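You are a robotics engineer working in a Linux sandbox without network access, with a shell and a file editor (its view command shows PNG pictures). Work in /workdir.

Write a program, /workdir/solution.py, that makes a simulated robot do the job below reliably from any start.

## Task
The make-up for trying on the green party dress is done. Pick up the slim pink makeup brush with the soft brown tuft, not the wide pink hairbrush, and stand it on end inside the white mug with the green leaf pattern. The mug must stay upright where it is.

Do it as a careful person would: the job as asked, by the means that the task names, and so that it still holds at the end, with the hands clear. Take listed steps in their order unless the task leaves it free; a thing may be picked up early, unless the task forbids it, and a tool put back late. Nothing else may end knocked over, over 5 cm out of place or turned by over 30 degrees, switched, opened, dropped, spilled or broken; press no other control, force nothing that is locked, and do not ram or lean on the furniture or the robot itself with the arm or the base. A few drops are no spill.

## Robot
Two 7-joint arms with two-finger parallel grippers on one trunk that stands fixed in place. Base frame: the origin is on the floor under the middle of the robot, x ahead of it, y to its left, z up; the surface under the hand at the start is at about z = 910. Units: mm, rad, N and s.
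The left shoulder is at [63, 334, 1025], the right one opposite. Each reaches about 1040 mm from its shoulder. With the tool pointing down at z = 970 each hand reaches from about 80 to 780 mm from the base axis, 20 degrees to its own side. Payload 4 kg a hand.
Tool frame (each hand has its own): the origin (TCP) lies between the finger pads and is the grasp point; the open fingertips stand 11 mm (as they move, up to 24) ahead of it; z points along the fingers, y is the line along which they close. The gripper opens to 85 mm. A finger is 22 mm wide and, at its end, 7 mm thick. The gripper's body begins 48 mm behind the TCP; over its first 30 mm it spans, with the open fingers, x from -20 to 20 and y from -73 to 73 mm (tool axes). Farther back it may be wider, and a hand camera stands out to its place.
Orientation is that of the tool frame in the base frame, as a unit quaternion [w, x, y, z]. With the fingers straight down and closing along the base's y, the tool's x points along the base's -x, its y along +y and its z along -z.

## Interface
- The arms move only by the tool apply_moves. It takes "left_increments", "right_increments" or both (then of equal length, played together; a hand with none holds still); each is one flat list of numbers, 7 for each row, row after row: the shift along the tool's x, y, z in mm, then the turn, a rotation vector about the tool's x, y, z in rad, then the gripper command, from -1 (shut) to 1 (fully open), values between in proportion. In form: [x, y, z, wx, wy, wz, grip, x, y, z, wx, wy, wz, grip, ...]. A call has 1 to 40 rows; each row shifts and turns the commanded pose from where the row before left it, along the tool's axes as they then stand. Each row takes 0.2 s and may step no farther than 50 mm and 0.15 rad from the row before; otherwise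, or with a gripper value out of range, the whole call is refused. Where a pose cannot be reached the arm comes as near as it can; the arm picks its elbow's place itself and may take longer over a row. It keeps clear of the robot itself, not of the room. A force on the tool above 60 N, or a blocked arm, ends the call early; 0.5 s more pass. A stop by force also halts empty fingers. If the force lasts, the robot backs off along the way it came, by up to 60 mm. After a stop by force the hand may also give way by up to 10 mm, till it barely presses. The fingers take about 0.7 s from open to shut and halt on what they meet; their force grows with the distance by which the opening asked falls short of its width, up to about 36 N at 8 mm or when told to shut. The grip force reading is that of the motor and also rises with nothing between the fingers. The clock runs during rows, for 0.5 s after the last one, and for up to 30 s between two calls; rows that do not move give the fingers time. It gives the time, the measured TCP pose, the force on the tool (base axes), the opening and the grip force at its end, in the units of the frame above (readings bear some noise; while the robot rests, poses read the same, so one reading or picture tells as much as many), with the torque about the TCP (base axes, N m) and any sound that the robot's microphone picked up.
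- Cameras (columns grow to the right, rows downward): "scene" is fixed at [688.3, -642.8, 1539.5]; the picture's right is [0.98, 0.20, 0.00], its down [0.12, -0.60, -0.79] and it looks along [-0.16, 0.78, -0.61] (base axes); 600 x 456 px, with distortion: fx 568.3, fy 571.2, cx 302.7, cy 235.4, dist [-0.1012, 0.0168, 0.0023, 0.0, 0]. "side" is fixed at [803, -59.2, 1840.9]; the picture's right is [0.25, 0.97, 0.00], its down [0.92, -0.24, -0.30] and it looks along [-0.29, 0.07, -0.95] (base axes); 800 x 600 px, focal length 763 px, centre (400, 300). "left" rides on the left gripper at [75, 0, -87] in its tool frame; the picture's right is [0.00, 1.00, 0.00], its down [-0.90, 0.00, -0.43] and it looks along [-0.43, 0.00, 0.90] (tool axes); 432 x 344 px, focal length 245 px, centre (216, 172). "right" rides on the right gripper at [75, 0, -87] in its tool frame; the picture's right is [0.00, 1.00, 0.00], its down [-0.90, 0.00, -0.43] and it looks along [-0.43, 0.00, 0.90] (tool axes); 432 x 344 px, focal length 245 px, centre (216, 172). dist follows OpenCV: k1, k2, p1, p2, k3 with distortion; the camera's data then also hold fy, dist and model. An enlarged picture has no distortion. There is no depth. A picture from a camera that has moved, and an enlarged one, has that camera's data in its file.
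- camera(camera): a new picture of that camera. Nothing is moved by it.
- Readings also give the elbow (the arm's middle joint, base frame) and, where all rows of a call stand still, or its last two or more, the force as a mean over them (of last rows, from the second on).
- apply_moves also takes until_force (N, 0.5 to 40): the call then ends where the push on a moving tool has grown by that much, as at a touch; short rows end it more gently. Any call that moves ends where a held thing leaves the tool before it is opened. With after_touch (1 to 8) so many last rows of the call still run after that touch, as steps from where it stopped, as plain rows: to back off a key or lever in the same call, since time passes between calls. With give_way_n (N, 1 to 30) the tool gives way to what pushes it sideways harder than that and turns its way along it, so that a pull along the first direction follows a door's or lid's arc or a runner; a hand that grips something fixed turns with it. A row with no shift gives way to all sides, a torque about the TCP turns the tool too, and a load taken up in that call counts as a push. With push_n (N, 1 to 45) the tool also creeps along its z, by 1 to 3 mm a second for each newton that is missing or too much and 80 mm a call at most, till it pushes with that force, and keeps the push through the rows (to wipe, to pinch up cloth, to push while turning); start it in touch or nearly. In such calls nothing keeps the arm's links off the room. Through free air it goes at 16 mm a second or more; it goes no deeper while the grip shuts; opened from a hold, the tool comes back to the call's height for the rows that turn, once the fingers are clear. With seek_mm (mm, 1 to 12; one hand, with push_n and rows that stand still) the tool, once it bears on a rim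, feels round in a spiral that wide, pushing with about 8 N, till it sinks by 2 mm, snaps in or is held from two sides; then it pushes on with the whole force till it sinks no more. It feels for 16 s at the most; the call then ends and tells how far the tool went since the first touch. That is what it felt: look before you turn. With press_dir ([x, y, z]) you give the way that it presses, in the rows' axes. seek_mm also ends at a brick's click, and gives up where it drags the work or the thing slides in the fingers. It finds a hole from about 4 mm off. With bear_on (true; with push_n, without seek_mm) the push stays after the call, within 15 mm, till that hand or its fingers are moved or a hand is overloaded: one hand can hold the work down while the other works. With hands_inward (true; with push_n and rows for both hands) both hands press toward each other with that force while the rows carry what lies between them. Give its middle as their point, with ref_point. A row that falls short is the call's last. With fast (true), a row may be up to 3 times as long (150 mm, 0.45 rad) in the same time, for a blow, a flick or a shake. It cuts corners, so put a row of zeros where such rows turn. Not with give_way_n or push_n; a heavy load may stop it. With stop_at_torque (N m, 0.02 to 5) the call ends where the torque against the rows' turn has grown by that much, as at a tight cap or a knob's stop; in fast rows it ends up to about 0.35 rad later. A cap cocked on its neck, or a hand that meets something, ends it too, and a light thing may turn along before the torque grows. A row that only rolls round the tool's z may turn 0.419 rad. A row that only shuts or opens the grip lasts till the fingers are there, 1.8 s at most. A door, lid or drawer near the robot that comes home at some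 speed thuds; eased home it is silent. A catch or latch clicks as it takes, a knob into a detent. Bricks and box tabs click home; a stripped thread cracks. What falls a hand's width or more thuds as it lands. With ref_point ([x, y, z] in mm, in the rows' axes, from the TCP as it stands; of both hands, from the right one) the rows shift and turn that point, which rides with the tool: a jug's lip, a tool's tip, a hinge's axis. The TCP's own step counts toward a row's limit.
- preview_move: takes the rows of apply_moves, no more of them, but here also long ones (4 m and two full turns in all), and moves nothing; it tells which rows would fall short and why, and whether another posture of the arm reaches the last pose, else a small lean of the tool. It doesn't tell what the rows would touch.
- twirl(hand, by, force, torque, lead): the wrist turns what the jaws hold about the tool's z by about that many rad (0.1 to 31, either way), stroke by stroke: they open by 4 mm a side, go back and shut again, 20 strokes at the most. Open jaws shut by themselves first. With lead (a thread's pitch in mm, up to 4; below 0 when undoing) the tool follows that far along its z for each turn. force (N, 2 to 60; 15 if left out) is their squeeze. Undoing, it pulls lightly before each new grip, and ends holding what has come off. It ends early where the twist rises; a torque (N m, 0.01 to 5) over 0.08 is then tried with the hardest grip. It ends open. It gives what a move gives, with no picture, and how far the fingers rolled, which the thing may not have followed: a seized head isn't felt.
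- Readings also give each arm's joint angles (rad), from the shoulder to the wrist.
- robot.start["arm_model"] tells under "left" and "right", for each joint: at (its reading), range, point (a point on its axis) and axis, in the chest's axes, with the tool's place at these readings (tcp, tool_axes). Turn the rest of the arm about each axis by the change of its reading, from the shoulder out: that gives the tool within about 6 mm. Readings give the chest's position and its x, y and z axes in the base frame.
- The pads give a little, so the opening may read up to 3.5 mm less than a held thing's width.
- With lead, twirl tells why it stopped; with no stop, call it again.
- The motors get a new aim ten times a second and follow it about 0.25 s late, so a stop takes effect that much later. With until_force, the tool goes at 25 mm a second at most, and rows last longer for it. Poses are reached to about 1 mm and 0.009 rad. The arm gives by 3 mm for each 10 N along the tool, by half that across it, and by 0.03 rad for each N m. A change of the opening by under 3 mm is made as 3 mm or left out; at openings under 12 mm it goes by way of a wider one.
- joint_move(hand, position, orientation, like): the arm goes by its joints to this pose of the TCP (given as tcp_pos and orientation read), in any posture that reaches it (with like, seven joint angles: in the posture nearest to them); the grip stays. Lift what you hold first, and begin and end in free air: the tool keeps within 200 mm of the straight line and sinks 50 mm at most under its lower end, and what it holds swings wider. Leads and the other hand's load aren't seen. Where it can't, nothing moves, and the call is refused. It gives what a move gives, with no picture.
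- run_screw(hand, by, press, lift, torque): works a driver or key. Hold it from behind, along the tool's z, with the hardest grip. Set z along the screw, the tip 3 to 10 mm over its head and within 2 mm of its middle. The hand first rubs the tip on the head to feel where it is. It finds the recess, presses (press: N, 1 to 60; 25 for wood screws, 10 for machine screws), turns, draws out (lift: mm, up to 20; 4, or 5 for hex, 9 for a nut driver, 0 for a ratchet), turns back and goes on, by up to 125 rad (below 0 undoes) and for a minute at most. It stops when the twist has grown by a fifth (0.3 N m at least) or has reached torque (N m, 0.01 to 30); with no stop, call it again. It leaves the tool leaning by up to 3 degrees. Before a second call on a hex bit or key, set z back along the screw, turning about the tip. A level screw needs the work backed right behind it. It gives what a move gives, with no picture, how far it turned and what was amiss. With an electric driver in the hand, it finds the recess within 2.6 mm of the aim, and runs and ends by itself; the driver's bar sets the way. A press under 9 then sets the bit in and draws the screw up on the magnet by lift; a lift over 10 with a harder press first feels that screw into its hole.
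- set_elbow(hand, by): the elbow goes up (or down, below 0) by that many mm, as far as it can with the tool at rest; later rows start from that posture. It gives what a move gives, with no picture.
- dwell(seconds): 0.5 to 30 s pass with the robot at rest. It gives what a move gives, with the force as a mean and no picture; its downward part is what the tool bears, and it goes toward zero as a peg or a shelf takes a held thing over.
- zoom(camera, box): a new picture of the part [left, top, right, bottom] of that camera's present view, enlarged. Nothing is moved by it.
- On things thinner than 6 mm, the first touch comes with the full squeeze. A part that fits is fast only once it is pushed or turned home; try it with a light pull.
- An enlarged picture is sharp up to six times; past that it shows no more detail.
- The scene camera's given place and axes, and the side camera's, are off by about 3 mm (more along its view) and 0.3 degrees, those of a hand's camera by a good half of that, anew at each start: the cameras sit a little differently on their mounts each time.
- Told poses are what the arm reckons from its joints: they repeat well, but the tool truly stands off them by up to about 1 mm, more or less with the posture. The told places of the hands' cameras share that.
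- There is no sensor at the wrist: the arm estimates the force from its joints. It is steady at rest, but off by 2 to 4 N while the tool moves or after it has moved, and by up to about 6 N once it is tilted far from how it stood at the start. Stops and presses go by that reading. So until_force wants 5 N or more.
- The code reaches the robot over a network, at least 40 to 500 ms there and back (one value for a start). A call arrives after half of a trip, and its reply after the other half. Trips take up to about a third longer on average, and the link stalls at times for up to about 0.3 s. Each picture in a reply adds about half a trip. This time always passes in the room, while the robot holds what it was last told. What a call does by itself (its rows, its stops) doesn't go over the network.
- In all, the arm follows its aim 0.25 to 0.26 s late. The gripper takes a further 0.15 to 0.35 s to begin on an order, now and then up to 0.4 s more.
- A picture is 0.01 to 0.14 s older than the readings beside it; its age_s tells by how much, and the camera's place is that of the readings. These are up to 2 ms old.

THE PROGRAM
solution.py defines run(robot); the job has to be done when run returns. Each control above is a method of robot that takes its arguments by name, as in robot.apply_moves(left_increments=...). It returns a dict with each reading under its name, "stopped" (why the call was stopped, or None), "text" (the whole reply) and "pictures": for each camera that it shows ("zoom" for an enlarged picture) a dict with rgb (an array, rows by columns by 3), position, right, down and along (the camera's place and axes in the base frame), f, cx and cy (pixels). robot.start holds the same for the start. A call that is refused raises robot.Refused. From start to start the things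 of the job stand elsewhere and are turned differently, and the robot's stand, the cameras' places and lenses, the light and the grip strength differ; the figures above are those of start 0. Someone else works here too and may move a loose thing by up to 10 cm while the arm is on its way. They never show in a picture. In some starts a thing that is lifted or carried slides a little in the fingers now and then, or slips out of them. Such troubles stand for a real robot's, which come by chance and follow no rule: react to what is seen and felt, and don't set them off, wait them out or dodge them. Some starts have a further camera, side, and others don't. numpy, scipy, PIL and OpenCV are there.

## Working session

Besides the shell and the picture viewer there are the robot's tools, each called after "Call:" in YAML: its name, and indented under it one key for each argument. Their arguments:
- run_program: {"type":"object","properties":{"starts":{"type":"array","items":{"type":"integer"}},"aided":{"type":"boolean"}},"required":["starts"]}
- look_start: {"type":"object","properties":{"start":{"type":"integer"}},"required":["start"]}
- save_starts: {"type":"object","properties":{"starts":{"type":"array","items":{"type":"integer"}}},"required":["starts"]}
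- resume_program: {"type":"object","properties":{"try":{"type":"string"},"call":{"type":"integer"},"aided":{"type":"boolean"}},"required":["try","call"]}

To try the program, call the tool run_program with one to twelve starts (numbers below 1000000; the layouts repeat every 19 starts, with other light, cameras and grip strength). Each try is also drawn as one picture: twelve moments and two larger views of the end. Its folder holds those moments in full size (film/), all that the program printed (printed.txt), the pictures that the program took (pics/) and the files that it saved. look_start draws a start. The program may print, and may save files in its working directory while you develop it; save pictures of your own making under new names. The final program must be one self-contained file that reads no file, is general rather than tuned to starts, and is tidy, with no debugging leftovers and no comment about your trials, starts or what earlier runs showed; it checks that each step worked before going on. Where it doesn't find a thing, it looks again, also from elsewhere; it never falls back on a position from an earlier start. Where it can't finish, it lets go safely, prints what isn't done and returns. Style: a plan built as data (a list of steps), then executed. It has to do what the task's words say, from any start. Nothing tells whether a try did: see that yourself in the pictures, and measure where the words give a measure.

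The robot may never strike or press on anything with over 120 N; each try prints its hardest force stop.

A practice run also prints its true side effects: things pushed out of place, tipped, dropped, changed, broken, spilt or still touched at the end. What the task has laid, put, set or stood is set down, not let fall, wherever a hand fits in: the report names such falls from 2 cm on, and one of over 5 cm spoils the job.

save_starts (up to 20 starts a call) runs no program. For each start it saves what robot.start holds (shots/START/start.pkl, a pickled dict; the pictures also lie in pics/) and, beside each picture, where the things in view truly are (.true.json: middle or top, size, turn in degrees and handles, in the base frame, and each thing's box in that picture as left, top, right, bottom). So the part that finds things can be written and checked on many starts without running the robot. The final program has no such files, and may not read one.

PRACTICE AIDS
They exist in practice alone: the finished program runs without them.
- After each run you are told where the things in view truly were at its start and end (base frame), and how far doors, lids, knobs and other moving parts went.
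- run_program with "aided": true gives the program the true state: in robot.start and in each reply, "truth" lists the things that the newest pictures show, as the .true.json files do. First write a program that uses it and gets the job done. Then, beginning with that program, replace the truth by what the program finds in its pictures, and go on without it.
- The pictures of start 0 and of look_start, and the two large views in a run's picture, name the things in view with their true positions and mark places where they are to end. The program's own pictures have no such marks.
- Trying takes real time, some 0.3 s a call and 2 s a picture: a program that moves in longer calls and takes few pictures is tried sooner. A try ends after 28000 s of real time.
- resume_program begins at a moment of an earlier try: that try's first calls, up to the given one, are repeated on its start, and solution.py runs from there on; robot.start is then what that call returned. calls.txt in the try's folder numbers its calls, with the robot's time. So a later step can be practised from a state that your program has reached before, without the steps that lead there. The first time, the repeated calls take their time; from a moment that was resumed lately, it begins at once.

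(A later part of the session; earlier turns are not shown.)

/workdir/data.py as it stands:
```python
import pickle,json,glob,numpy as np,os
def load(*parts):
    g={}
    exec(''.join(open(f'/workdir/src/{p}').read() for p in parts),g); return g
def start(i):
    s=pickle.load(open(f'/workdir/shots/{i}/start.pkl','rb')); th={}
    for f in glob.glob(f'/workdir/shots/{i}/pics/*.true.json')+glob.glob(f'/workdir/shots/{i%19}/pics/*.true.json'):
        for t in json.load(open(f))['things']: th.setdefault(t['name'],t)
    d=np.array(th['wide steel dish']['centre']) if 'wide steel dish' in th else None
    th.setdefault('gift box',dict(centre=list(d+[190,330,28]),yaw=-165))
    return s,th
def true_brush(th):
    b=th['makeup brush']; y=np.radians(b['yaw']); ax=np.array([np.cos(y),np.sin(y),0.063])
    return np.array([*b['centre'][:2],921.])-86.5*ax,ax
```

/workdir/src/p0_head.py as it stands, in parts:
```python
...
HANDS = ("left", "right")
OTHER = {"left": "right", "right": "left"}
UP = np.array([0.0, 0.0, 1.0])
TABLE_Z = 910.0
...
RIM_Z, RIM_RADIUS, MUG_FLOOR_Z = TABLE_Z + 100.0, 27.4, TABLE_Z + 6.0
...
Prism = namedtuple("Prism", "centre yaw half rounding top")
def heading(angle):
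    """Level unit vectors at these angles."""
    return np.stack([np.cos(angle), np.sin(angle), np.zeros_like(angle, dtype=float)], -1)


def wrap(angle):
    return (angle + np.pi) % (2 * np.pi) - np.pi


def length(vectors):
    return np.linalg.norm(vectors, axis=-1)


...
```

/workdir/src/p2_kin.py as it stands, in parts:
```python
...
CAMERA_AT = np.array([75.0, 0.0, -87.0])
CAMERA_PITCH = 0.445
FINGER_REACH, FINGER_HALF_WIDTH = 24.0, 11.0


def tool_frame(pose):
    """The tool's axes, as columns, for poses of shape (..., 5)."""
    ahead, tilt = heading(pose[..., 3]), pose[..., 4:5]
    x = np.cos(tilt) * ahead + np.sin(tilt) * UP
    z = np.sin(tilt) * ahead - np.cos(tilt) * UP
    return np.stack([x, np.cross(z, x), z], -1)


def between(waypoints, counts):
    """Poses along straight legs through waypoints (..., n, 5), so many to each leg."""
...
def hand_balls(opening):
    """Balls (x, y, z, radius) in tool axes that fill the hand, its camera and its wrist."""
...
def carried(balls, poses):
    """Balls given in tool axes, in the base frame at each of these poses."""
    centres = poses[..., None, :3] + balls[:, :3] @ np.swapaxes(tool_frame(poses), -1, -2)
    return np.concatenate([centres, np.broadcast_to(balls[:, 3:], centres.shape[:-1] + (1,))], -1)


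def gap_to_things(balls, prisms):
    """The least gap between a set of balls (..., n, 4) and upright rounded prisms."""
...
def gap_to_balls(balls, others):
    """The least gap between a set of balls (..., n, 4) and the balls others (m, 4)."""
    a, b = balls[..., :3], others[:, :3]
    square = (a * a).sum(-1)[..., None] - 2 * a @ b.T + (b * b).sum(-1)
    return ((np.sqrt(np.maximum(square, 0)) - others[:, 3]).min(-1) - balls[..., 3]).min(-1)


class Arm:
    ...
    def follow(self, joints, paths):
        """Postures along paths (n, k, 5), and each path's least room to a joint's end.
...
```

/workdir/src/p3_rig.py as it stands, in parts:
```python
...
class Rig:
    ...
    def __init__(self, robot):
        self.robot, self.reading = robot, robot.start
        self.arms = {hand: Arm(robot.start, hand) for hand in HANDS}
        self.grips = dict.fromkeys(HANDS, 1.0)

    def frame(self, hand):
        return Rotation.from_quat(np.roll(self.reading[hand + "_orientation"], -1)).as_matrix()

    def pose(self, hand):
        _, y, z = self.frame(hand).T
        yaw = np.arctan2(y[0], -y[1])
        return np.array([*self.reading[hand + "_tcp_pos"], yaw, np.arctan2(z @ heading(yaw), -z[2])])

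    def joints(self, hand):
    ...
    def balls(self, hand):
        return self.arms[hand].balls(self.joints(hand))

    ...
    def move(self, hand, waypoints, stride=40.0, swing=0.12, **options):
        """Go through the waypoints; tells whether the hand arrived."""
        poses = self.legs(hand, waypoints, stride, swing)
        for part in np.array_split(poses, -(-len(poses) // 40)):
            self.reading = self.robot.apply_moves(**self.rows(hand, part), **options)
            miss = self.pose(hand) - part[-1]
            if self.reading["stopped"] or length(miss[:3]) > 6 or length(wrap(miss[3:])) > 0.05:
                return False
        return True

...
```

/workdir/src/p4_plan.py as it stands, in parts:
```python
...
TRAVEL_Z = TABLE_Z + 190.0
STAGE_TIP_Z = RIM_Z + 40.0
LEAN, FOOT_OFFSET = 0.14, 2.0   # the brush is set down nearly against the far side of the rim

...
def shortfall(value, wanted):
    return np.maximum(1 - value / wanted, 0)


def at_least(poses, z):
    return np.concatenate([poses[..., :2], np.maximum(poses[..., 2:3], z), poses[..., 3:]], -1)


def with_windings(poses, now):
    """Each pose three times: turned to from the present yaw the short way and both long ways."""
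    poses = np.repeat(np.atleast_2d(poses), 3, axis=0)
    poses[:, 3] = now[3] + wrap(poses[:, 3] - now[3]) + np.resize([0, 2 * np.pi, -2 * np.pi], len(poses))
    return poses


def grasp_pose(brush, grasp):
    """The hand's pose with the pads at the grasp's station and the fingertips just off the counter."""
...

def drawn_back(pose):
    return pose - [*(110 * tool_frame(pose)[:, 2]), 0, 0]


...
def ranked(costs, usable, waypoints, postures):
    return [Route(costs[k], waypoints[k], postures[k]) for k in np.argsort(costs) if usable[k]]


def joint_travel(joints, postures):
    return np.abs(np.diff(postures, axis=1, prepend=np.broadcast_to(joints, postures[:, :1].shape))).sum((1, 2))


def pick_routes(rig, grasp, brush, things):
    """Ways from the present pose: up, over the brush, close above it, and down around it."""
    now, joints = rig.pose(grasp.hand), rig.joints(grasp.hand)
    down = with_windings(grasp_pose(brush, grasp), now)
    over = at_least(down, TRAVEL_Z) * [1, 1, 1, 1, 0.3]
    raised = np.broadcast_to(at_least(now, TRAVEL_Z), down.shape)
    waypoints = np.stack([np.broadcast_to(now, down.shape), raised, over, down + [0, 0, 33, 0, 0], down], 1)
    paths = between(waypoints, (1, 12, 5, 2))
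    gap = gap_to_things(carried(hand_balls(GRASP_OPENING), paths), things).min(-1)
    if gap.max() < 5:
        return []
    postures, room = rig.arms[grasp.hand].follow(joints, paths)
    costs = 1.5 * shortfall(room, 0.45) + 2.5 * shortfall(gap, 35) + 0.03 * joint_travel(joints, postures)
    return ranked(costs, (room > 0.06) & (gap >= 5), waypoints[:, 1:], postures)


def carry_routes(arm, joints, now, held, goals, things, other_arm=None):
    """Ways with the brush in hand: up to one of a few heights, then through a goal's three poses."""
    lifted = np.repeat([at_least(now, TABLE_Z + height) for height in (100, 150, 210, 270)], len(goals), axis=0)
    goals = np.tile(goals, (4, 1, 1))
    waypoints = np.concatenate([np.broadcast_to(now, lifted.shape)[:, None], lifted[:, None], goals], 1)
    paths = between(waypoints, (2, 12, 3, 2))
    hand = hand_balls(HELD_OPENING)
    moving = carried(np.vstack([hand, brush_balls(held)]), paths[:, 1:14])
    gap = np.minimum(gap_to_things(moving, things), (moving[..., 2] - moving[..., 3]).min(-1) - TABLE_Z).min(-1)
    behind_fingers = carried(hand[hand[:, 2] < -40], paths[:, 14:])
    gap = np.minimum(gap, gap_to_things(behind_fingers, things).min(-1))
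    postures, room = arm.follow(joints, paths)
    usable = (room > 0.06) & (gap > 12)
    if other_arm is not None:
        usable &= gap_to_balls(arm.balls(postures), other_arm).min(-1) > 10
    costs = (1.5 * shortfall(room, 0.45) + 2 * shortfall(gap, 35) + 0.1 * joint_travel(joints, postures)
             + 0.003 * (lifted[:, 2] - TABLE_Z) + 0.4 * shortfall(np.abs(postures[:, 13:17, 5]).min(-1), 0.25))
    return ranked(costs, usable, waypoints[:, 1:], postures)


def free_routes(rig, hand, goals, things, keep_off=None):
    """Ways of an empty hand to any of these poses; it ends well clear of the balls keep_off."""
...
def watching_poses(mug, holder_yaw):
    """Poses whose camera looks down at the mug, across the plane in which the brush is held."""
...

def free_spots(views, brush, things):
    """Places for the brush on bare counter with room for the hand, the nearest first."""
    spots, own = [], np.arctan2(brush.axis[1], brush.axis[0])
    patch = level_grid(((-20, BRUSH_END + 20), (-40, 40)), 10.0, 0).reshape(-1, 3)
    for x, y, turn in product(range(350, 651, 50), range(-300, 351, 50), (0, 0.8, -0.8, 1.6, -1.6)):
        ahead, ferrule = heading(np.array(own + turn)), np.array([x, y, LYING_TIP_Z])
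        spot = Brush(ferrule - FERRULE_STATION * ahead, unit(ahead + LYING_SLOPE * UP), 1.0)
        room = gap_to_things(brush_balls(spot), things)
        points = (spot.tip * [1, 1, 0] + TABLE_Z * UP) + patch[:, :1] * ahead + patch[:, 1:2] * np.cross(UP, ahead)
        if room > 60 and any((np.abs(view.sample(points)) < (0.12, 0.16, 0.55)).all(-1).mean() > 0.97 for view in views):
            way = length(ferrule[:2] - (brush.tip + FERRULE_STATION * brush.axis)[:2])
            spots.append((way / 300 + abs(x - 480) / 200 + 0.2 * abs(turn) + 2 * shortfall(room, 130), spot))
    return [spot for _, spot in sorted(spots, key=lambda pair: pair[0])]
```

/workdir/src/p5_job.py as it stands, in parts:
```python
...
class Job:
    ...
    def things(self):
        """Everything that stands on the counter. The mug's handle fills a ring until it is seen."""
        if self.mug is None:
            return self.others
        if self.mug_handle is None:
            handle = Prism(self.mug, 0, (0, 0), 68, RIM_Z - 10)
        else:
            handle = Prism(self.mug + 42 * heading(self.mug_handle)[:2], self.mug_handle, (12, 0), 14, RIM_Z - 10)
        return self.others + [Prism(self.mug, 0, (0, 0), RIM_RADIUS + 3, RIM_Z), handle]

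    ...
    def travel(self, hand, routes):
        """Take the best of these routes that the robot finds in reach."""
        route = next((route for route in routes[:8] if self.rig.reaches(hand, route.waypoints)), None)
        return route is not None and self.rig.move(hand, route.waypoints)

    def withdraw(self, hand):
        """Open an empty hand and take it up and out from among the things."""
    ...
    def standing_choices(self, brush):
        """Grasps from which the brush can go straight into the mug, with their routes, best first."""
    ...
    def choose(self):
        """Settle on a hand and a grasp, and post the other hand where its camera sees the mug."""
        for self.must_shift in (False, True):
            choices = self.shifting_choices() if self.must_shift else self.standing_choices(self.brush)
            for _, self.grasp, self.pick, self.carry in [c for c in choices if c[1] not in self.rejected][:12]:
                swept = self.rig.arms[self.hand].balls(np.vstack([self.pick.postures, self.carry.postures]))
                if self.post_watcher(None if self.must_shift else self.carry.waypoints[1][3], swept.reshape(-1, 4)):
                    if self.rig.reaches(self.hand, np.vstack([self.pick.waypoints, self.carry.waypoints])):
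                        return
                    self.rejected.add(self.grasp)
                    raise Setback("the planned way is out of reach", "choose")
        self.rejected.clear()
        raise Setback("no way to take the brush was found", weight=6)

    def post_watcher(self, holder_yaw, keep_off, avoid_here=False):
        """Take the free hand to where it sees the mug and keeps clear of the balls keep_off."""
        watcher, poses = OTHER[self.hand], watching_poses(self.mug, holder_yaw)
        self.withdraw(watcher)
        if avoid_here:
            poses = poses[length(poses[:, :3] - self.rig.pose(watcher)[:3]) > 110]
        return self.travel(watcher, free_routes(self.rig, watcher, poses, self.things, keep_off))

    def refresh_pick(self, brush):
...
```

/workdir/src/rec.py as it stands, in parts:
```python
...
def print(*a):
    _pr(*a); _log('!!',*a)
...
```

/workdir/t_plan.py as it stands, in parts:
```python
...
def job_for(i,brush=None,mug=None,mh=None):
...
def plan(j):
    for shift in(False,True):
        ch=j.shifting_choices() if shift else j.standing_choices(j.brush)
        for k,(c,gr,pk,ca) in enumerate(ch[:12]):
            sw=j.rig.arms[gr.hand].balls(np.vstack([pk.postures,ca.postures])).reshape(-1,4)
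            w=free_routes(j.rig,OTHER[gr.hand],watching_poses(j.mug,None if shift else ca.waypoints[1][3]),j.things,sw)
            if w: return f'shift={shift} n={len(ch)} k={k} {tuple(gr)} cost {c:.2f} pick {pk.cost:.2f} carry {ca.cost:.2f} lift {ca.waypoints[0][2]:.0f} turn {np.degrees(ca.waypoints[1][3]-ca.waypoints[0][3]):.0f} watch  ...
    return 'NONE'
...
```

```bash
cd /workdir && python3 - <<'E'
import re
def sub(f,a,b,n=1):
    s=open(f).read(); assert s.count(a)>=1,(f,a); open(f,'w').write(s.replace(a,b))
f='src/p3_rig.py'
sub(f,"""        self.grips = dict.fromkeys(HANDS, 1.0)
""","""        self.grips, self.yaws = dict.fromkeys(HANDS, 1.0), dict.fromkeys(HANDS, 0.0)
""")
sub(f,"""    def pose(self, hand):
        _, y, z = self.frame(hand).T
        yaw = np.arctan2(y[0], -y[1])
""","""    def pose(self, hand):
        \"\"\"The hand's pose; its yaw runs on from the one last asked for, without wrapping.\"\"\"
        _, y, z = self.frame(hand).T
        yaw = self.yaws[hand] + wrap(np.arctan2(y[0], -y[1]) - self.yaws[hand])
""")
sub(f,"""            miss = self.pose(hand) - part[-1]
""","""            self.yaws[hand] = part[-1, 3]
            miss = self.pose(hand) - part[-1]
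""")
sub(f,"length(wrap(miss[3:])) > 0.05","length(miss[3:]) > 0.05")
f='src/p4_plan.py'
sub(f,"LEAN, FOOT_OFFSET = 0.14, 2.0   # the brush is set down nearly against the far side of the rim","LEAN, FOOT_OFFSET = 0.11, -5.0   # so that the brush, let go, settles away from the hand")
sub(f,"""    down = with_windings(grasp_pose(brush, grasp), now)
    over = at_least(down, TRAVEL_Z) * [1, 1, 1, 1, 0.3]
    raised""","""    down = with_windings(grasp_pose(brush, grasp), now)
    over = np.vstack([at_least(down, TRAVEL_Z) * [1, 1, 1, 1, 0.3], drawn_back(down, 160)])
    down = np.vstack([down, down])
    raised""")
sub(f,"""    costs = 1.5 * shortfall(room, 0.45) + 2.5 * shortfall(gap, 35) + 0.03 * joint_travel(joints, postures)
""","""    costs = (1.5 * shortfall(room, 0.45) + 2.5 * shortfall(gap, 35) + 0.03 * joint_travel(joints, postures)
             + 0.8 * np.abs(over[:, 4]))
""")
sub(f,"""def drawn_back(pose):
    return pose - [*(110 * tool_frame(pose)[:, 2]), 0, 0]
""","""def drawn_back(poses, distance=110):
    return np.concatenate([poses[..., :3] - distance * tool_frame(poses)[..., 2], poses[..., 3:]], -1)
""")
sub(f,"""    return ranked(costs, usable, waypoints[:, 1:], postures)


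def free_routes""","""    by_height = np.where(usable, costs, np.inf).reshape(4, -1)
    return ranked(costs, usable & (by_height == by_height.min(0)).ravel(), waypoints[:, 1:], postures)


def free_routes""")
E
cat > t0.py <<'E'
from t_plan import *
import sys
j,th=job_for(int(sys.argv[1]))
ch=j.standing_choices(j.brush)
for k,(c,gr,pk,ca) in enumerate(ch[:24]):
    rig=j.rig; hand=OTHER[gr.hand]
    sw=j.rig.arms[gr.hand].balls(np.vstack([pk.postures,ca.postures])).reshape(-1,4)
    now, joints, arm = rig.pose(hand), rig.joints(hand), rig.arms[hand]
    goals = with_windings(watching_poses(j.mug,ca.waypoints[1][3]), now)
    goals = goals[np.abs(goals[:, 3] - now[3]) < 5.8]
    waypoints = np.stack(np.broadcast_arrays(now, at_least(now, TRAVEL_Z), goals), 1)
    paths = between(waypoints, (1, 11))
    postures, room = arm.follow(joints, paths)
    gap = gap_to_things(carried(hand_balls(85.0), paths), j.things).min(-1)
    passing = gap_to_balls(arm.balls(postures[:, 1:]), rig.balls(OTHER[hand])).min(-1)
    apart = gap_to_balls(arm.balls(postures[:, -1]), sw)
    a=room>.02;b=a&(gap>20);cc=b&(passing>0);d=cc&(apart>25)
    print(tuple(gr),round(c,2),np.degrees(wrap(ca.waypoints[1][3])).round(),len(goals),a.sum(),b.sum(),cc.sum(),d.sum(),apart[cc].max().round())
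E
python3 t0.py 11; python3 t0.py 15 | head -12
```

```text
Traceback (most recent call last):
  File "/workdir/t0.py", line 18, in <module>
    print(tuple(gr),round(c,2),np.degrees(wrap(ca.waypoints[1][3])).round(),len(goals),a.sum(),b.sum(),cc.sum(),d.sum(),apart[cc].max().round())
                                                                                                                        ~~~~~~~~~~~~~^^
ValueError: zero-size array to reduction operation maximum which has no identity
Traceback (most recent call last):
  File "/workdir/t0.py", line 18, in <module>
    print(tuple(gr),round(c,2),np.degrees(wrap(ca.waypoints[1][3])).round(),len(goals),a.sum(),b.sum(),cc.sum(),d.sum(),apart[cc].max().round())
                                                                                                                        ~~~~~~~~~~~~~^^
ValueError: zero-size array to reduction operation maximum which has no identity
```

```bash
cd /workdir && sed -i 's/apart\[cc\].max().round()/apart[b].max(initial=-99).round(),passing[b].max(initial=-99).round(),gap_to_balls(rig.balls(hand),rig.balls(gr.hand)).round()/' t0.py && python3 t0.py 11 | head -14; python3 t0.py 15 | head -12
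```

```text
('left', 116.0, 1, 0.5) 2.02 125.0 188 0 0 0 0 -99.0 -99.0 219.0
('left', 116.0, 1, 0.33) 2.16 125.0 188 0 0 0 0 -99.0 -99.0 219.0
('left', 116.0, 1, 0.15) 2.26 125.0 188 0 0 0 0 -99.0 -99.0 219.0
('left', 116.0, 1, 0.33) 2.31 145.0 200 0 0 0 0 -99.0 -99.0 219.0
('left', 116.0, 1, 0.5) 2.32 145.0 200 0 0 0 0 -99.0 -99.0 219.0
('left', 116.0, 1, 0.15) 2.44 145.0 200 0 0 0 0 -99.0 -99.0 219.0
('left', 116.0, 1, 0.33) 2.56 105.0 168 0 0 0 0 -99.0 -99.0 219.0
('left', 116.0, 1, 0.15) 2.64 105.0 168 0 0 0 0 -99.0 -99.0 219.0
('left', 116.0, 1, 0.0) 2.73 125.0 188 0 0 0 0 -99.0 -99.0 219.0
('left', 116.0, 1, 0.0) 2.86 145.0 200 0 0 0 0 -99.0 -99.0 219.0
('left', 116.0, 1, 0.5) 3.03 105.0 168 0 0 0 0 -99.0 -99.0 219.0
('left', 116.0, -1, 0.5) 3.17 -95.0 184 0 0 0 0 -99.0 -99.0 219.0
('left', 116.0, -1, 0.5) 3.18 -55.0 188 0 0 0 0 -99.0 -99.0 219.0
('left', 116.0, -1, 0.5) 3.19 -115.0 184 0 0 0 0 -99.0 -99.0 219.0
('left', 116.0, 1, 0.33) 2.0 179.0 208 2 2 0 0 -99.0 -18.0 210.0
('left', 116.0, 1, 0.33) 2.08 159.0 208 0 0 0 0 -99.0 -99.0 210.0
('left', 116.0, 1, 0.15) 2.11 179.0 208 2 2 0 0 -99.0 -18.0 210.0
('left', 116.0, 1, 0.15) 2.13 -161.0 208 7 7 4 0 -85.0 68.0 210.0
('left', 116.0, 1, 0.33) 2.16 -161.0 208 7 7 4 0 -99.0 68.0 210.0
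('left', 116.0, 1, 0.15) 2.2 159.0 208 0 0 0 0 -99.0 -99.0 210.0
('left', 116.0, 1, 0.0) 2.31 179.0 208 2 2 0 0 -99.0 -18.0 210.0
('left', 116.0, 1, 0.0) 2.43 -161.0 208 7 7 4 0 -61.0 68.0 210.0
('left', 116.0, 1, 0.5) 2.57 179.0 208 2 2 0 0 -99.0 -18.0 210.0
('left', 116.0, 1, 0.5) 2.58 159.0 208 0 0 0 0 -99.0 -99.0 210.0
('left', 116.0, 1, 0.0) 2.62 159.0 208 0 0 0 0 -99.0 -99.0 210.0
('left', 116.0, 1, 0.5) 2.67 139.0 196 3 3 3 0 -29.0 206.0 210.0
```

```bash
cd /workdir && python3 - <<'E'
def sub(f,a,b,n=1):
    s=open(f).read(); assert s.count(a)>=1,(f,a); open(f,'w').write(s.replace(a,b))
f='src/p4_plan.py'
s=open(f).read()
a=s.index('def free_routes'); b=s.index('def free_spots')
s=s[:a]+'''def free_routes(rig, hand, goals, things, goal_costs=0.0, keep_off=None):
    """Ways of an empty hand to any of these poses; it ends well clear of the balls keep_off."""
    now, joints, arm = rig.pose(hand), rig.joints(hand), rig.arms[hand]
    goals = with_windings(goals, now)
    costs = np.repeat(np.broadcast_to(goal_costs, len(goals) // 3), 3)
    wrist_allows = np.abs(joints[6] + goals[:, 3] - now[3]) < 4.0
    goals, costs = goals[wrist_allows], costs[wrist_allows]
    waypoints = np.stack(np.broadcast_arrays(now, at_least(now, TRAVEL_Z), goals), 1)
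    paths = between(waypoints, (1, 11))
    postures, room = arm.follow(joints, paths)
    gap = gap_to_things(carried(hand_balls(85.0), paths), things).min(-1)
    other_arm = rig.balls(OTHER[hand])
    passing = gap_to_balls(arm.balls(postures[:, 1:]), other_arm).min(-1)
    usable = (room > 0.02) & (gap > 20) & (passing > min(0, gap_to_balls(rig.balls(hand), other_arm) - 5))
    ends = np.minimum(postures[:, -1] - arm.low, arm.high - postures[:, -1]).min(-1)
    costs = costs + shortfall(ends, 0.4) + shortfall(room, 0.2) + 0.08 * joint_travel(joints, postures)
    if keep_off is not None:
        apart = np.zeros(len(goals))
        apart[usable] = gap_to_balls(arm.balls(postures[usable, -1]), keep_off)
        usable &= apart > 25
        costs += 2 * shortfall(apart, 110)
    return ranked(costs, usable, waypoints[:, 1:], postures)


def watching_poses(mug, holder_yaw):
    """Poses whose camera looks down at the mug, across the plane in which the brush is held, and their costs."""
    bearing, dip, distance, turn = np.array(list(product(
        np.arange(0, 6.28, np.pi / 9), (0.65, 0.85, 1.05), (290, 400), (0, 0.7, -0.7, 2.4, -2.4, np.pi)))).T
    across = np.cos(dip) * np.abs(np.sin(bearing - holder_yaw))
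    camera = np.array([*mug, RIM_Z + 35]) - distance[:, None] * (np.cos(dip)[:, None] * heading(bearing) - np.outer(np.sin(dip), UP))
    tilt = np.arctan2(np.cos(dip) * np.cos(turn), np.sin(dip)) + CAMERA_PITCH - 0.15
    poses = np.column_stack([camera, bearing + turn, tilt])
    poses[:, :3] -= tool_frame(poses) @ CAMERA_AT
    costs = 3 * shortfall(across, 0.65) + distance / 600 + 0.3 * np.abs(np.sin(turn))
    return poses[across > 0.38], costs[across > 0.38]


'''+s[b:]
open(f,'w').write(s)
f='src/p2_kin.py'
sub(f,"""FINGER_REACH, FINGER_HALF_WIDTH = 24.0, 11.0
""","""FINGER_REACH, FINGER_HALF_WIDTH = 24.0, 11.0
TRUNK = [Prism(np.array([0.0, 0.0]), 0, (0, 0), 45, 2000), Prism(np.array([0.0, 0.0]), 0, (135, 450), 0, TABLE_Z),
         Prism(np.array([62.0, 332.0]), 0, (0, 0), 60, 1090), Prism(np.array([62.0, -332.0]), 0, (0, 0), 60, 1090)]
""")
f='src/p5_job.py'
sub(f,'''        """Everything that stands on the counter. The mug's handle fills a ring until it is seen."""
        if self.mug is None:
            return self.others
''','''        """Everything that the hands keep clear of. The mug's handle fills a ring until it is seen."""
        if self.mug is None:
            return TRUNK + self.others
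''')
sub(f,"return self.others + [Prism(self.mug","return TRUNK + self.others + [Prism(self.mug")
sub(f,"self.post_watcher(None if self.must_shift else self.carry.waypoints[1][3], swept.reshape(-1, 4))","self.post_watcher(self.carry.waypoints[1][3], swept.reshape(-1, 4))")
sub(f,"""        watcher, poses = OTHER[self.hand], watching_poses(self.mug, holder_yaw)
        self.withdraw(watcher)
        if avoid_here:
            poses = poses[length(poses[:, :3] - self.rig.pose(watcher)[:3]) > 110]
        return self.travel(watcher, free_routes(self.rig, watcher, poses, self.things, keep_off))
""","""        watcher, (poses, costs) = OTHER[self.hand], watching_poses(self.mug, holder_yaw)
        self.withdraw(watcher)
        costs += 10 * avoid_here * shortfall(length(poses[:, :3] - self.rig.pose(watcher)[:3]), 160)
        return self.travel(watcher, free_routes(self.rig, watcher, poses, self.things, costs, keep_off))
""")
sub('t_plan.py',"w=free_routes(j.rig,OTHER[gr.hand],watching_poses(j.mug,None if shift else ca.waypoints[1][3]),j.things,sw)","P,C=watching_poses(j.mug,ca.waypoints[1][3]); w=free_routes(j.rig,OTHER[gr.hand],P,j.things,C,sw)")
E
python3 t_plan.py; grep -h "^   #[0-9]* t" runs/007_start18/dev.txt | head -0
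```

```text
0 shift=True n=5 k=0 ('left', 82.0, -1, -0.45) cost 3.94 pick 1.32 carry 1.72 lift 1060 turn 0 watch n=49 1.22 [463.5, -266.7, 1177.5, -3.5, -0.5] 2.4s
1 shift=False n=44 k=2 ('left', 116.0, -1, 0.33) cost 2.40 pick 0.41 carry 1.78 lift 1010 turn 100 watch n=47 1.24 [209.8, -189.7, 1260.5, -2.8, -0.6] 2.6s
2 shift=False n=30 k=0 ('left', 116.0, -1, 0.5) cost 2.12 pick 0.30 carry 1.81 lift 1010 turn 80 watch n=42 1.15 [314.2, -247.6, 1244.0, -3.5, -0.5] 1.9s
3 shift=False n=45 k=0 ('right', 116.0, 1, 0.33) cost 2.86 pick 0.61 carry 2.05 lift 1010 turn 120 watch n=1 3.00 [479.0, 187.2, 1113.5, -2.1, 1.1] 2.0s
4 shift=False n=37 k=0 ('left', 116.0, -1, 0.33) cost 2.54 pick 0.43 carry 1.91 lift 1010 turn 100 watch n=46 1.27 [187.2, -250.6, 1244.0, -3.5, -0.5] 2.1s
5 shift=False n=9 k=0 ('right', 116.0, 1, 0.0) cost 3.83 pick 1.52 carry 1.71 lift 1060 turn -40 watch n=1 4.82 [357.8, 147.5, 1180.1, -2.1, 1.1] 0.7s
6 shift=False n=28 k=2 ('left', 116.0, 1, 0.5) cost 3.23 pick 1.01 carry 2.22 lift 1010 turn 120 watch n=54 0.80 [190.8, -84.7, 1260.5, -2.8, -0.6] 2.3s
7 shift=False n=29 k=0 ('left', 116.0, 1, 0.5) cost 2.44 pick 0.53 carry 1.91 lift 1010 turn -100 watch n=12 2.21 [349.1, -385.9, 1177.5, -2.8, -0.5] 1.7s
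8 shift=False n=33 k=0 ('left', 116.0, -1, 0.15) cost 3.19 pick 0.56 carry 2.20 lift 1010 turn 40 watch n=34 1.34 [198.8, -118.7, 1260.5, -2.8, -0.6] 2.0s
9 shift=False n=20 k=0 ('left', 116.0, 1, 0.0) cost 2.19 pick 0.16 carry 1.43 lift 1060 turn 20 watch n=17 1.94 [489.0, -237.2, 1113.5, -5.2, 1.1] 1.4s
10 shift=False n=21 k=0 ('left', 116.0, 1, 0.15) cost 2.34 pick 0.29 carry 1.63 lift 1060 turn 0 watch n=24 1.80 [520.0, -291.2, 1113.5, -5.2, 1.1] 1.4s
11 NONE 10.9s
12 shift=False n=29 k=5 ('left', 116.0, 1, 0.0) cost 3.40 pick 0.75 carry 2.06 lift 1120 turn 40 watch n=15 2.96 [455.1, -327.9, 1177.5, -2.8, -0.5] 2.5s
13 shift=False n=19 k=0 ('left', 116.0, 1, 0.5) cost 3.19 pick 0.81 carry 2.38 lift 1010 turn -180 watch n=61 1.51 [246.3, -397.9, 1119.9, -5.2, 1.2] 1.5s
14 shift=False n=30 k=0 ('left', 116.0, -1, 0.33) cost 2.49 pick 0.48 carry 1.81 lift 1010 turn 100 watch n=28 1.77 [456.7, -231.3, 1113.5, -4.5, 1.1] 2.1s
15 shift=False n=36 k=0 ('left', 116.0, 1, 0.33) cost 2.00 pick 0.37 carry 1.43 lift 1010 turn 20 watch n=1 3.87 [497.8, -309.9, 1282.6, -3.2, -0.3] 1.8s
16 shift=False n=32 k=0 ('right', 116.0, 1, 0.33) cost 3.01 pick 0.67 carry 2.13 lift 1060 turn 20 watch n=4 3.04 [355.0, 268.2, 1113.5, -2.1, 1.1] 2.1s
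17 shift=False n=35 k=0 ('left', 116.0, 1, 0.15) cost 2.61 pick 0.46 carry 1.73 lift 1010 turn -100 watch n=10 2.07 [588.7, -281.8, 1180.1, -5.6, 1.1] 2.1s
18 shift=False n=27 k=0 ('left', 116.0, -1, 0.33) cost 2.10 pick 0.45 carry 1.45 lift 1060 turn 0 watch n=32 1.00 [101.8, -110.7, 1260.5, -2.8, -0.6] 1.8s
```

```bash
cd /workdir && sed -i 's/np.abs(joints\[6\] + goals\[:, 3\] - now\[3\]) < 4.0/np.abs(joints[6] - goals[:, 3] + now[3]) < 4.0/' src/p4_plan.py && python3 t_plan.py
```

```text
0 shift=True n=5 k=0 ('left', 82.0, -1, -0.45) cost 3.94 pick 1.32 carry 1.72 lift 1060 turn 0 watch n=8 1.22 [463.5, -266.7, 1177.5, -3.5, -0.5] 2.4s
1 shift=False n=44 k=0 ('right', 116.0, -1, 0.5) cost 2.09 pick 0.25 carry 1.83 lift 1120 turn -80 watch n=2 2.63 [573.7, -11.7, 1113.5, -1.7, 1.1] 2.1s
2 shift=False n=30 k=0 ('left', 116.0, -1, 0.5) cost 2.12 pick 0.30 carry 1.81 lift 1010 turn 80 watch n=12 1.15 [314.2, -247.6, 1244.0, -3.5, -0.5] 1.8s
3 shift=False n=45 k=0 ('right', 116.0, 1, 0.33) cost 2.86 pick 0.61 carry 2.05 lift 1010 turn 120 watch n=20 1.78 [601.0, 187.2, 1113.5, -1.0, 1.1] 2.0s
4 shift=False n=37 k=0 ('left', 116.0, -1, 0.33) cost 2.54 pick 0.43 carry 1.91 lift 1010 turn 100 watch n=16 1.27 [187.2, -250.6, 1244.0, -3.5, -0.5] 2.1s
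5 shift=False n=9 k=0 ('right', 116.0, 1, 0.0) cost 3.83 pick 1.52 carry 1.71 lift 1060 turn -40 watch n=9 2.32 [556.8, 28.8, 1113.5, -1.4, 1.1] 0.7s
6 shift=False n=28 k=1 ('right', 116.0, -1, 0.5) cost 3.20 pick 0.81 carry 2.40 lift 1010 turn -40 watch n=4 3.50 [220.2, 46.0, 1119.9, -0.3, 1.2] 1.9s
7 shift=False n=29 k=0 ('left', 116.0, 1, 0.5) cost 2.44 pick 0.53 carry 1.91 lift 1010 turn -100 watch n=5 2.21 [349.1, -385.9, 1177.5, -2.8, -0.5] 1.7s
8 shift=False n=33 k=0 ('left', 116.0, -1, 0.15) cost 3.19 pick 0.56 carry 2.20 lift 1010 turn 40 watch n=14 1.34 [198.8, -118.7, 1260.5, -2.8, -0.6] 2.0s
9 shift=False n=20 k=0 ('left', 116.0, 1, 0.0) cost 2.19 pick 0.16 carry 1.43 lift 1060 turn 20 watch n=1 4.06 [367.0, -237.2, 1113.5, -4.2, 1.1] 1.4s
10 shift=False n=21 k=0 ('left', 116.0, 1, 0.15) cost 2.34 pick 0.29 carry 1.63 lift 1060 turn 0 watch n=2 2.67 [321.5, -309.3, 1244.0, -3.2, -0.5] 1.4s
11 NONE 10.8s
12 shift=False n=29 k=0 ('right', 116.0, 1, 0.0) cost 2.06 pick 0.11 carry 1.35 lift 1060 turn -20 watch n=1 3.70 [545.2, 117.5, 1180.1, -1.0, 1.1] 1.4s
13 shift=False n=19 k=0 ('left', 116.0, 1, 0.5) cost 3.19 pick 0.81 carry 2.38 lift 1010 turn -180 watch n=12 1.80 [211.2, -404.8, 1113.5, -4.5, 1.1] 1.4s
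14 shift=False n=30 k=0 ('left', 116.0, -1, 0.33) cost 2.49 pick 0.48 carry 1.81 lift 1010 turn 100 watch n=18 1.77 [456.7, -231.3, 1113.5, -4.5, 1.1] 2.0s
15 shift=False n=36 k=0 ('left', 116.0, 1, 0.33) cost 2.00 pick 0.37 carry 1.43 lift 1010 turn 20 watch n=1 3.87 [497.8, -309.9, 1282.6, -3.2, -0.3] 1.7s
16 shift=False n=32 k=0 ('right', 116.0, 1, 0.33) cost 3.01 pick 0.67 carry 2.13 lift 1060 turn 20 watch n=32 1.55 [477.0, 268.2, 1113.5, -1.0, 1.1] 2.1s
17 shift=False n=35 k=5 ('right', 116.0, -1, 0.0) cost 2.93 pick 0.64 carry 1.69 lift 1060 turn -20 watch n=1 3.73 [554.3, 248.7, 1244.0, -3.4, -0.5] 3.2s
18 shift=False n=27 k=0 ('left', 116.0, -1, 0.33) cost 2.10 pick 0.45 carry 1.45 lift 1060 turn 0 watch n=8 1.00 [101.8, -110.7, 1260.5, -2.8, -0.6] 1.7s
```

```bash
cd /workdir && python3 - <<'E'
def sub(f,a,b,n=1):
    s=open(f).read(); assert s.count(a)>=1,(f,a); open(f,'w').write(s.replace(a,b))
sub('src/p4_plan.py',"np.abs(joints[6] - goals[:, 3] + now[3]) < 4.0","np.abs(joints[6] - (arm.axes[6] @ arm.tool[:, 2]) * (goals[:, 3] - now[3])) < 4.2")
E
python3 t_plan.py
```

```text
0 shift=True n=5 k=0 ('left', 82.0, -1, -0.45) cost 3.94 pick 1.32 carry 1.72 lift 1060 turn 0 watch n=49 1.22 [463.5, -266.7, 1177.5, -3.5, -0.5] 2.3s
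1 shift=False n=44 k=0 ('right', 116.0, -1, 0.5) cost 2.09 pick 0.25 carry 1.83 lift 1120 turn -80 watch n=2 2.63 [573.7, -11.7, 1113.5, -1.7, 1.1] 2.1s
2 shift=False n=30 k=0 ('left', 116.0, -1, 0.5) cost 2.12 pick 0.30 carry 1.81 lift 1010 turn 80 watch n=42 1.15 [314.2, -247.6, 1244.0, -3.5, -0.5] 1.9s
3 shift=False n=45 k=0 ('right', 116.0, 1, 0.33) cost 2.86 pick 0.61 carry 2.05 lift 1010 turn 120 watch n=20 1.78 [601.0, 187.2, 1113.5, -1.0, 1.1] 2.0s
4 shift=False n=37 k=0 ('left', 116.0, -1, 0.33) cost 2.54 pick 0.43 carry 1.91 lift 1010 turn 100 watch n=46 1.27 [187.2, -250.6, 1244.0, -3.5, -0.5] 2.1s
5 shift=False n=9 k=0 ('right', 116.0, 1, 0.0) cost 3.83 pick 1.52 carry 1.71 lift 1060 turn -40 watch n=9 2.32 [556.8, 28.8, 1113.5, -1.4, 1.1] 0.7s
6 shift=False n=28 k=1 ('right', 116.0, -1, 0.5) cost 3.20 pick 0.81 carry 2.40 lift 1010 turn -40 watch n=4 3.50 [220.2, 46.0, 1119.9, -0.3, 1.2] 2.0s
7 shift=False n=29 k=0 ('left', 116.0, 1, 0.5) cost 2.44 pick 0.53 carry 1.91 lift 1010 turn -100 watch n=12 2.21 [349.1, -385.9, 1177.5, -2.8, -0.5] 1.7s
8 shift=False n=33 k=0 ('left', 116.0, -1, 0.15) cost 3.19 pick 0.56 carry 2.20 lift 1010 turn 40 watch n=34 1.34 [198.8, -118.7, 1260.5, -2.8, -0.6] 2.0s
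9 shift=False n=20 k=0 ('left', 116.0, 1, 0.0) cost 2.19 pick 0.16 carry 1.43 lift 1060 turn 20 watch n=17 1.94 [489.0, -237.2, 1113.5, -5.2, 1.1] 1.4s
10 shift=False n=21 k=0 ('left', 116.0, 1, 0.15) cost 2.34 pick 0.29 carry 1.63 lift 1060 turn 0 watch n=24 1.80 [520.0, -291.2, 1113.5, -5.2, 1.1] 1.4s
11 NONE 11.1s
12 shift=False n=29 k=0 ('right', 116.0, 1, 0.0) cost 2.06 pick 0.11 carry 1.35 lift 1060 turn -20 watch n=1 3.70 [545.2, 117.5, 1180.1, -1.0, 1.1] 1.4s
13 shift=False n=19 k=0 ('left', 116.0, 1, 0.5) cost 3.19 pick 0.81 carry 2.38 lift 1010 turn -180 watch n=61 1.51 [246.3, -397.9, 1119.9, -5.2, 1.2] 1.4s
14 shift=False n=30 k=0 ('left', 116.0, -1, 0.33) cost 2.49 pick 0.48 carry 1.81 lift 1010 turn 100 watch n=28 1.77 [456.7, -231.3, 1113.5, -4.5, 1.1] 2.0s
15 shift=False n=36 k=0 ('left', 116.0, 1, 0.33) cost 2.00 pick 0.37 carry 1.43 lift 1010 turn 20 watch n=1 3.87 [497.8, -309.9, 1282.6, -3.2, -0.3] 1.8s
16 shift=False n=32 k=0 ('right', 116.0, 1, 0.33) cost 3.01 pick 0.67 carry 2.13 lift 1060 turn 20 watch n=32 1.55 [477.0, 268.2, 1113.5, -1.0, 1.1] 2.1s
17 shift=False n=35 k=0 ('left', 116.0, 1, 0.15) cost 2.61 pick 0.46 carry 1.73 lift 1010 turn -100 watch n=10 2.07 [588.7, -281.8, 1180.1, -5.6, 1.1] 2.0s
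18 shift=False n=27 k=0 ('left', 116.0, -1, 0.33) cost 2.10 pick 0.45 carry 1.45 lift 1060 turn 0 watch n=32 1.00 [101.8, -110.7, 1260.5, -2.8, -0.6] 1.7s
```

```bash
cd /workdir && cat > t0.py <<'E'
from t_plan import *
import sys
j,th=job_for(int(sys.argv[1]))
ch=j.standing_choices(j.brush); seen=set()
for k,(c,gr,pk,ca) in enumerate(ch):
    key=(gr.hand,gr.side,np.degrees(wrap(ca.waypoints[1][3])).round())
    if key in seen: continue
    seen.add(key)
    rig=j.rig; hand=OTHER[gr.hand]
    sw=j.rig.arms[gr.hand].balls(np.vstack([pk.postures,ca.postures])).reshape(-1,4)
    now, joints, arm = rig.pose(hand), rig.joints(hand), rig.arms[hand]
    goals = with_windings(watching_poses(j.mug,ca.waypoints[1][3])[0], now)
    goals = goals[np.abs(goals[:, 3] - now[3]) < 5.8]
    waypoints = np.stack(np.broadcast_arrays(now, at_least(now, TRAVEL_Z), goals), 1)
    paths = between(waypoints, (1, 11))
    postures, room = arm.follow(joints, paths)
    gap = gap_to_things(carried(hand_balls(85.0), paths), j.things).min(-1)
    passing = gap_to_balls(arm.balls(postures[:, 1:]), rig.balls(OTHER[hand])).min(-1)
    apart = gap_to_balls(arm.balls(postures[:, -1]), sw)
    a=room>.02;b=a&(gap>20);cc=b&(passing>0);d=cc&(apart>25)
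    print(k,tuple(gr),round(c,2),key[2],len(goals),a.sum(),b.sum(),cc.sum(),d.sum(),apart[b].max(initial=-99).round(),goals[b][np.argmax(apart[b])].round(1) if b.any() else '')
E
python3 t0.py 11
```

```text
0 ('left', 116.0, 1, 0.5) 2.02 125.0 652 0 0 0 0 -99.0 
2 ('left', 116.0, 1, 0.33) 2.56 105.0 636 0 0 0 0 -99.0 
4 ('left', 116.0, 1, 0.5) 2.91 145.0 668 0 0 0 0 -99.0 
7 ('left', 116.0, -1, 0.5) 3.17 -95.0 636 0 0 0 0 -99.0 
8 ('left', 116.0, -1, 0.5) 3.18 -55.0 652 0 0 0 0 -99.0 
10 ('left', 116.0, -1, 0.5) 3.19 -115.0 644 0 0 0 0 -99.0 
11 ('left', 116.0, 1, 0.0) 3.21 65.0 644 0 0 0 0 -99.0 
12 ('left', 116.0, -1, 0.33) 3.3 -35.0 668 0 0 0 0 -99.0 
18 ('left', 116.0, -1, 0.15) 3.77 -75.0 636 0 0 0 0 -99.0 
20 ('left', 116.0, 1, 0.15) 3.96 85.0 636 0 0 0 0 -99.0 
```

```bash
cd /workdir && cat > t1.py <<'E'
from t_plan import *
for i in range(19):
    j,th=job_for(i); s,_=start(i)
    print(i,np.round(s['left_tcp_pos']),np.round(s['left_joint angles'],2),np.round(s['right_tcp_pos']),np.round(s['right_joint angles'],2),j.rig.joints('right').round(2))
E
python3 t1.py
```

```text
0 [ 358.  116. 1158.] [ 0.58  0.13 -0.04  1.36  0.    1.65  2.52] [ 349. -139. 1188.] [ 0.58  0.09 -0.    1.31  0.    1.74  2.56] [ 0.55 -0.08  0.01  1.4   0.18  1.51  2.62]
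1 [ 448.  104. 1107.] [ 0.24  0.36 -0.43  1.26  0.15  1.56  2.49] [ 325. -189. 1211.] [ 0.71 -0.02  0.22  1.35  0.    1.81  2.65] [ 0.74 -0.08  0.18  1.41  0.2   1.52  2.6 ]
2 [ 340.  161. 1187.] [0.54 0.04 0.   1.37 0.   1.73 2.6 ] [ 411. -206. 1107.] [-0.54  0.34 -1.23  1.48  0.32  1.54  2.47] [-0.9  -0.18 -1.11  1.38 -0.09  1.5   2.9 ]
3 [ 447.  107. 1107.] [ 0.22  0.36 -0.45  1.26  0.15  1.56  2.49] [ 419. -188. 1161.] [-0.02  0.21 -0.52  1.28  0.1   1.68  2.66] [-0.07 -0.07 -0.53  1.39  0.12  1.5   2.69]
4 [ 417.  193. 1107.] [-0.5   0.39 -1.27  1.45  0.37  1.57  2.39] [ 442. -126. 1107.] [ 0.07  0.35 -0.63  1.31  0.2   1.55  2.47] [-0.15 -0.08 -0.6   1.39  0.11  1.5   2.7 ]
5 [ 449.  101. 1107.] [ 0.25  0.36 -0.44  1.25  0.15  1.56  2.48] [ 316. -206. 1214.] [ 1.39 -0.11  0.82  1.39  0.08  1.82  2.59] [ 1.42 -0.14  0.74  1.42  0.31  1.54  2.5 ]
6 [ 344.  153. 1168.] [ 0.25  0.06 -0.33  1.41  0.02  1.67  2.56] [ 442. -125. 1132.] [ 0.19  0.32 -0.46  1.23  0.14  1.62  2.52] [ 0.04 -0.07 -0.43  1.39  0.13  1.51  2.67]
7 [ 450.   94. 1107.] [ 0.28  0.38 -0.42  1.23  0.15  1.57  2.47] [ 396. -235. 1148.] [-0.73  0.29 -1.36  1.42  0.29  1.66  2.55] [-1.26  0.15 -1.99  1.38  0.36  1.55  2.47]
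8 [ 415.  198. 1152.] [ 0.09  0.17 -0.33  1.34  0.06  1.64  2.73] [ 350. -137. 1188.] [ 0.54  0.09 -0.05  1.31  0.    1.74  2.56] [ 0.5  -0.08 -0.03  1.4   0.17  1.51  2.63]
9 [ 365.  280. 1176.] [-1.02  0.44 -1.83  1.42  0.44  1.81  2.43] [ 368.  -78. 1195.] [ 0.64  0.22 -0.06  1.13  0.01  1.79  2.45] [ 0.53 -0.08  0.    1.4   0.18  1.51  2.62]
10 [ 341.  159. 1172.] [ 0.22  0.05 -0.34  1.41  0.02  1.69  2.58] [ 349. -142. 1166.] [ 0.56  0.08 -0.02  1.4   0.    1.67  2.57] [ 0.54 -0.08  0.    1.4   0.18  1.51  2.62]
11 [ 543.   23. 1107.] [ 0.52  0.68 -0.14  0.68  0.09  1.78  2.54] [ 434. -467. 1142.] [ 0.38  0.27  1.02  1.35 -0.23  1.65 -2.54] [ 0.47 -0.08 -0.05  1.4   0.17  1.51 -3.05]
12 [ 446.  114. 1135.] [ 0.28  0.33 -0.35  1.19  0.11  1.64  2.53] [ 299. -228. 1223.] [ 1.35 -0.18  0.74  1.4   0.12  1.87  2.56] [ 1.38 -0.13  0.7   1.42  0.3   1.54  2.51]
13 [ 455.   70. 1107.] [ 0.42  0.4  -0.26  1.17  0.1   1.58  2.48] [ 368. -276. 1186.] [ 2.03 -0.43  1.23  1.43  0.42  1.84  2.43] [ 1.96 -0.28  1.02  1.43  0.52  1.63  2.3 ]
14 [ 360.  108. 1190.] [ 0.62  0.15 -0.02  1.23  0.    1.76  2.5 ] [ 388. -247. 1152.] [-0.84  0.37 -1.57  1.44  0.37  1.7   2.46] [-1.1   0.21 -1.94  1.38  0.45  1.58  2.39]
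15 [ 446.  113. 1106.] [ 0.22  0.34 -0.44  1.28  0.14  1.55  2.5 ] [ 409. -209. 1130.] [-0.53  0.31 -1.19  1.42  0.28  1.6   2.51] [-0.95 -0.2  -1.12  1.38 -0.12  1.51  2.94]
16 [ 431.  161. 1141.] [ 0.01  0.27 -0.58  1.28  0.15  1.63  2.57] [ 426. -172. 1108.] [-0.22  0.3  -0.88  1.41  0.24  1.53  2.5 ] [-0.46 -0.09 -0.86  1.38  0.06  1.5   2.75]
17 [ 398.  230. 1162.] [-0.71  0.35 -1.45  1.36  0.35  1.72  2.47] [ 453.  -81. 1107.] [ 0.37  0.39 -0.31  1.2   0.12  1.57  2.48] [ 0.22 -0.07 -0.28  1.39  0.15  1.51  2.66]
18 [ 348.  144. 1208.] [ 0.43  0.09 -0.16  1.24  0.02  1.81  2.56] [ 355. -125. 1178.] [ 0.56  0.12 -0.05  1.31  0.    1.71  2.53] [ 0.51 -0.08 -0.02  1.4   0.17  1.51  2.63]
```

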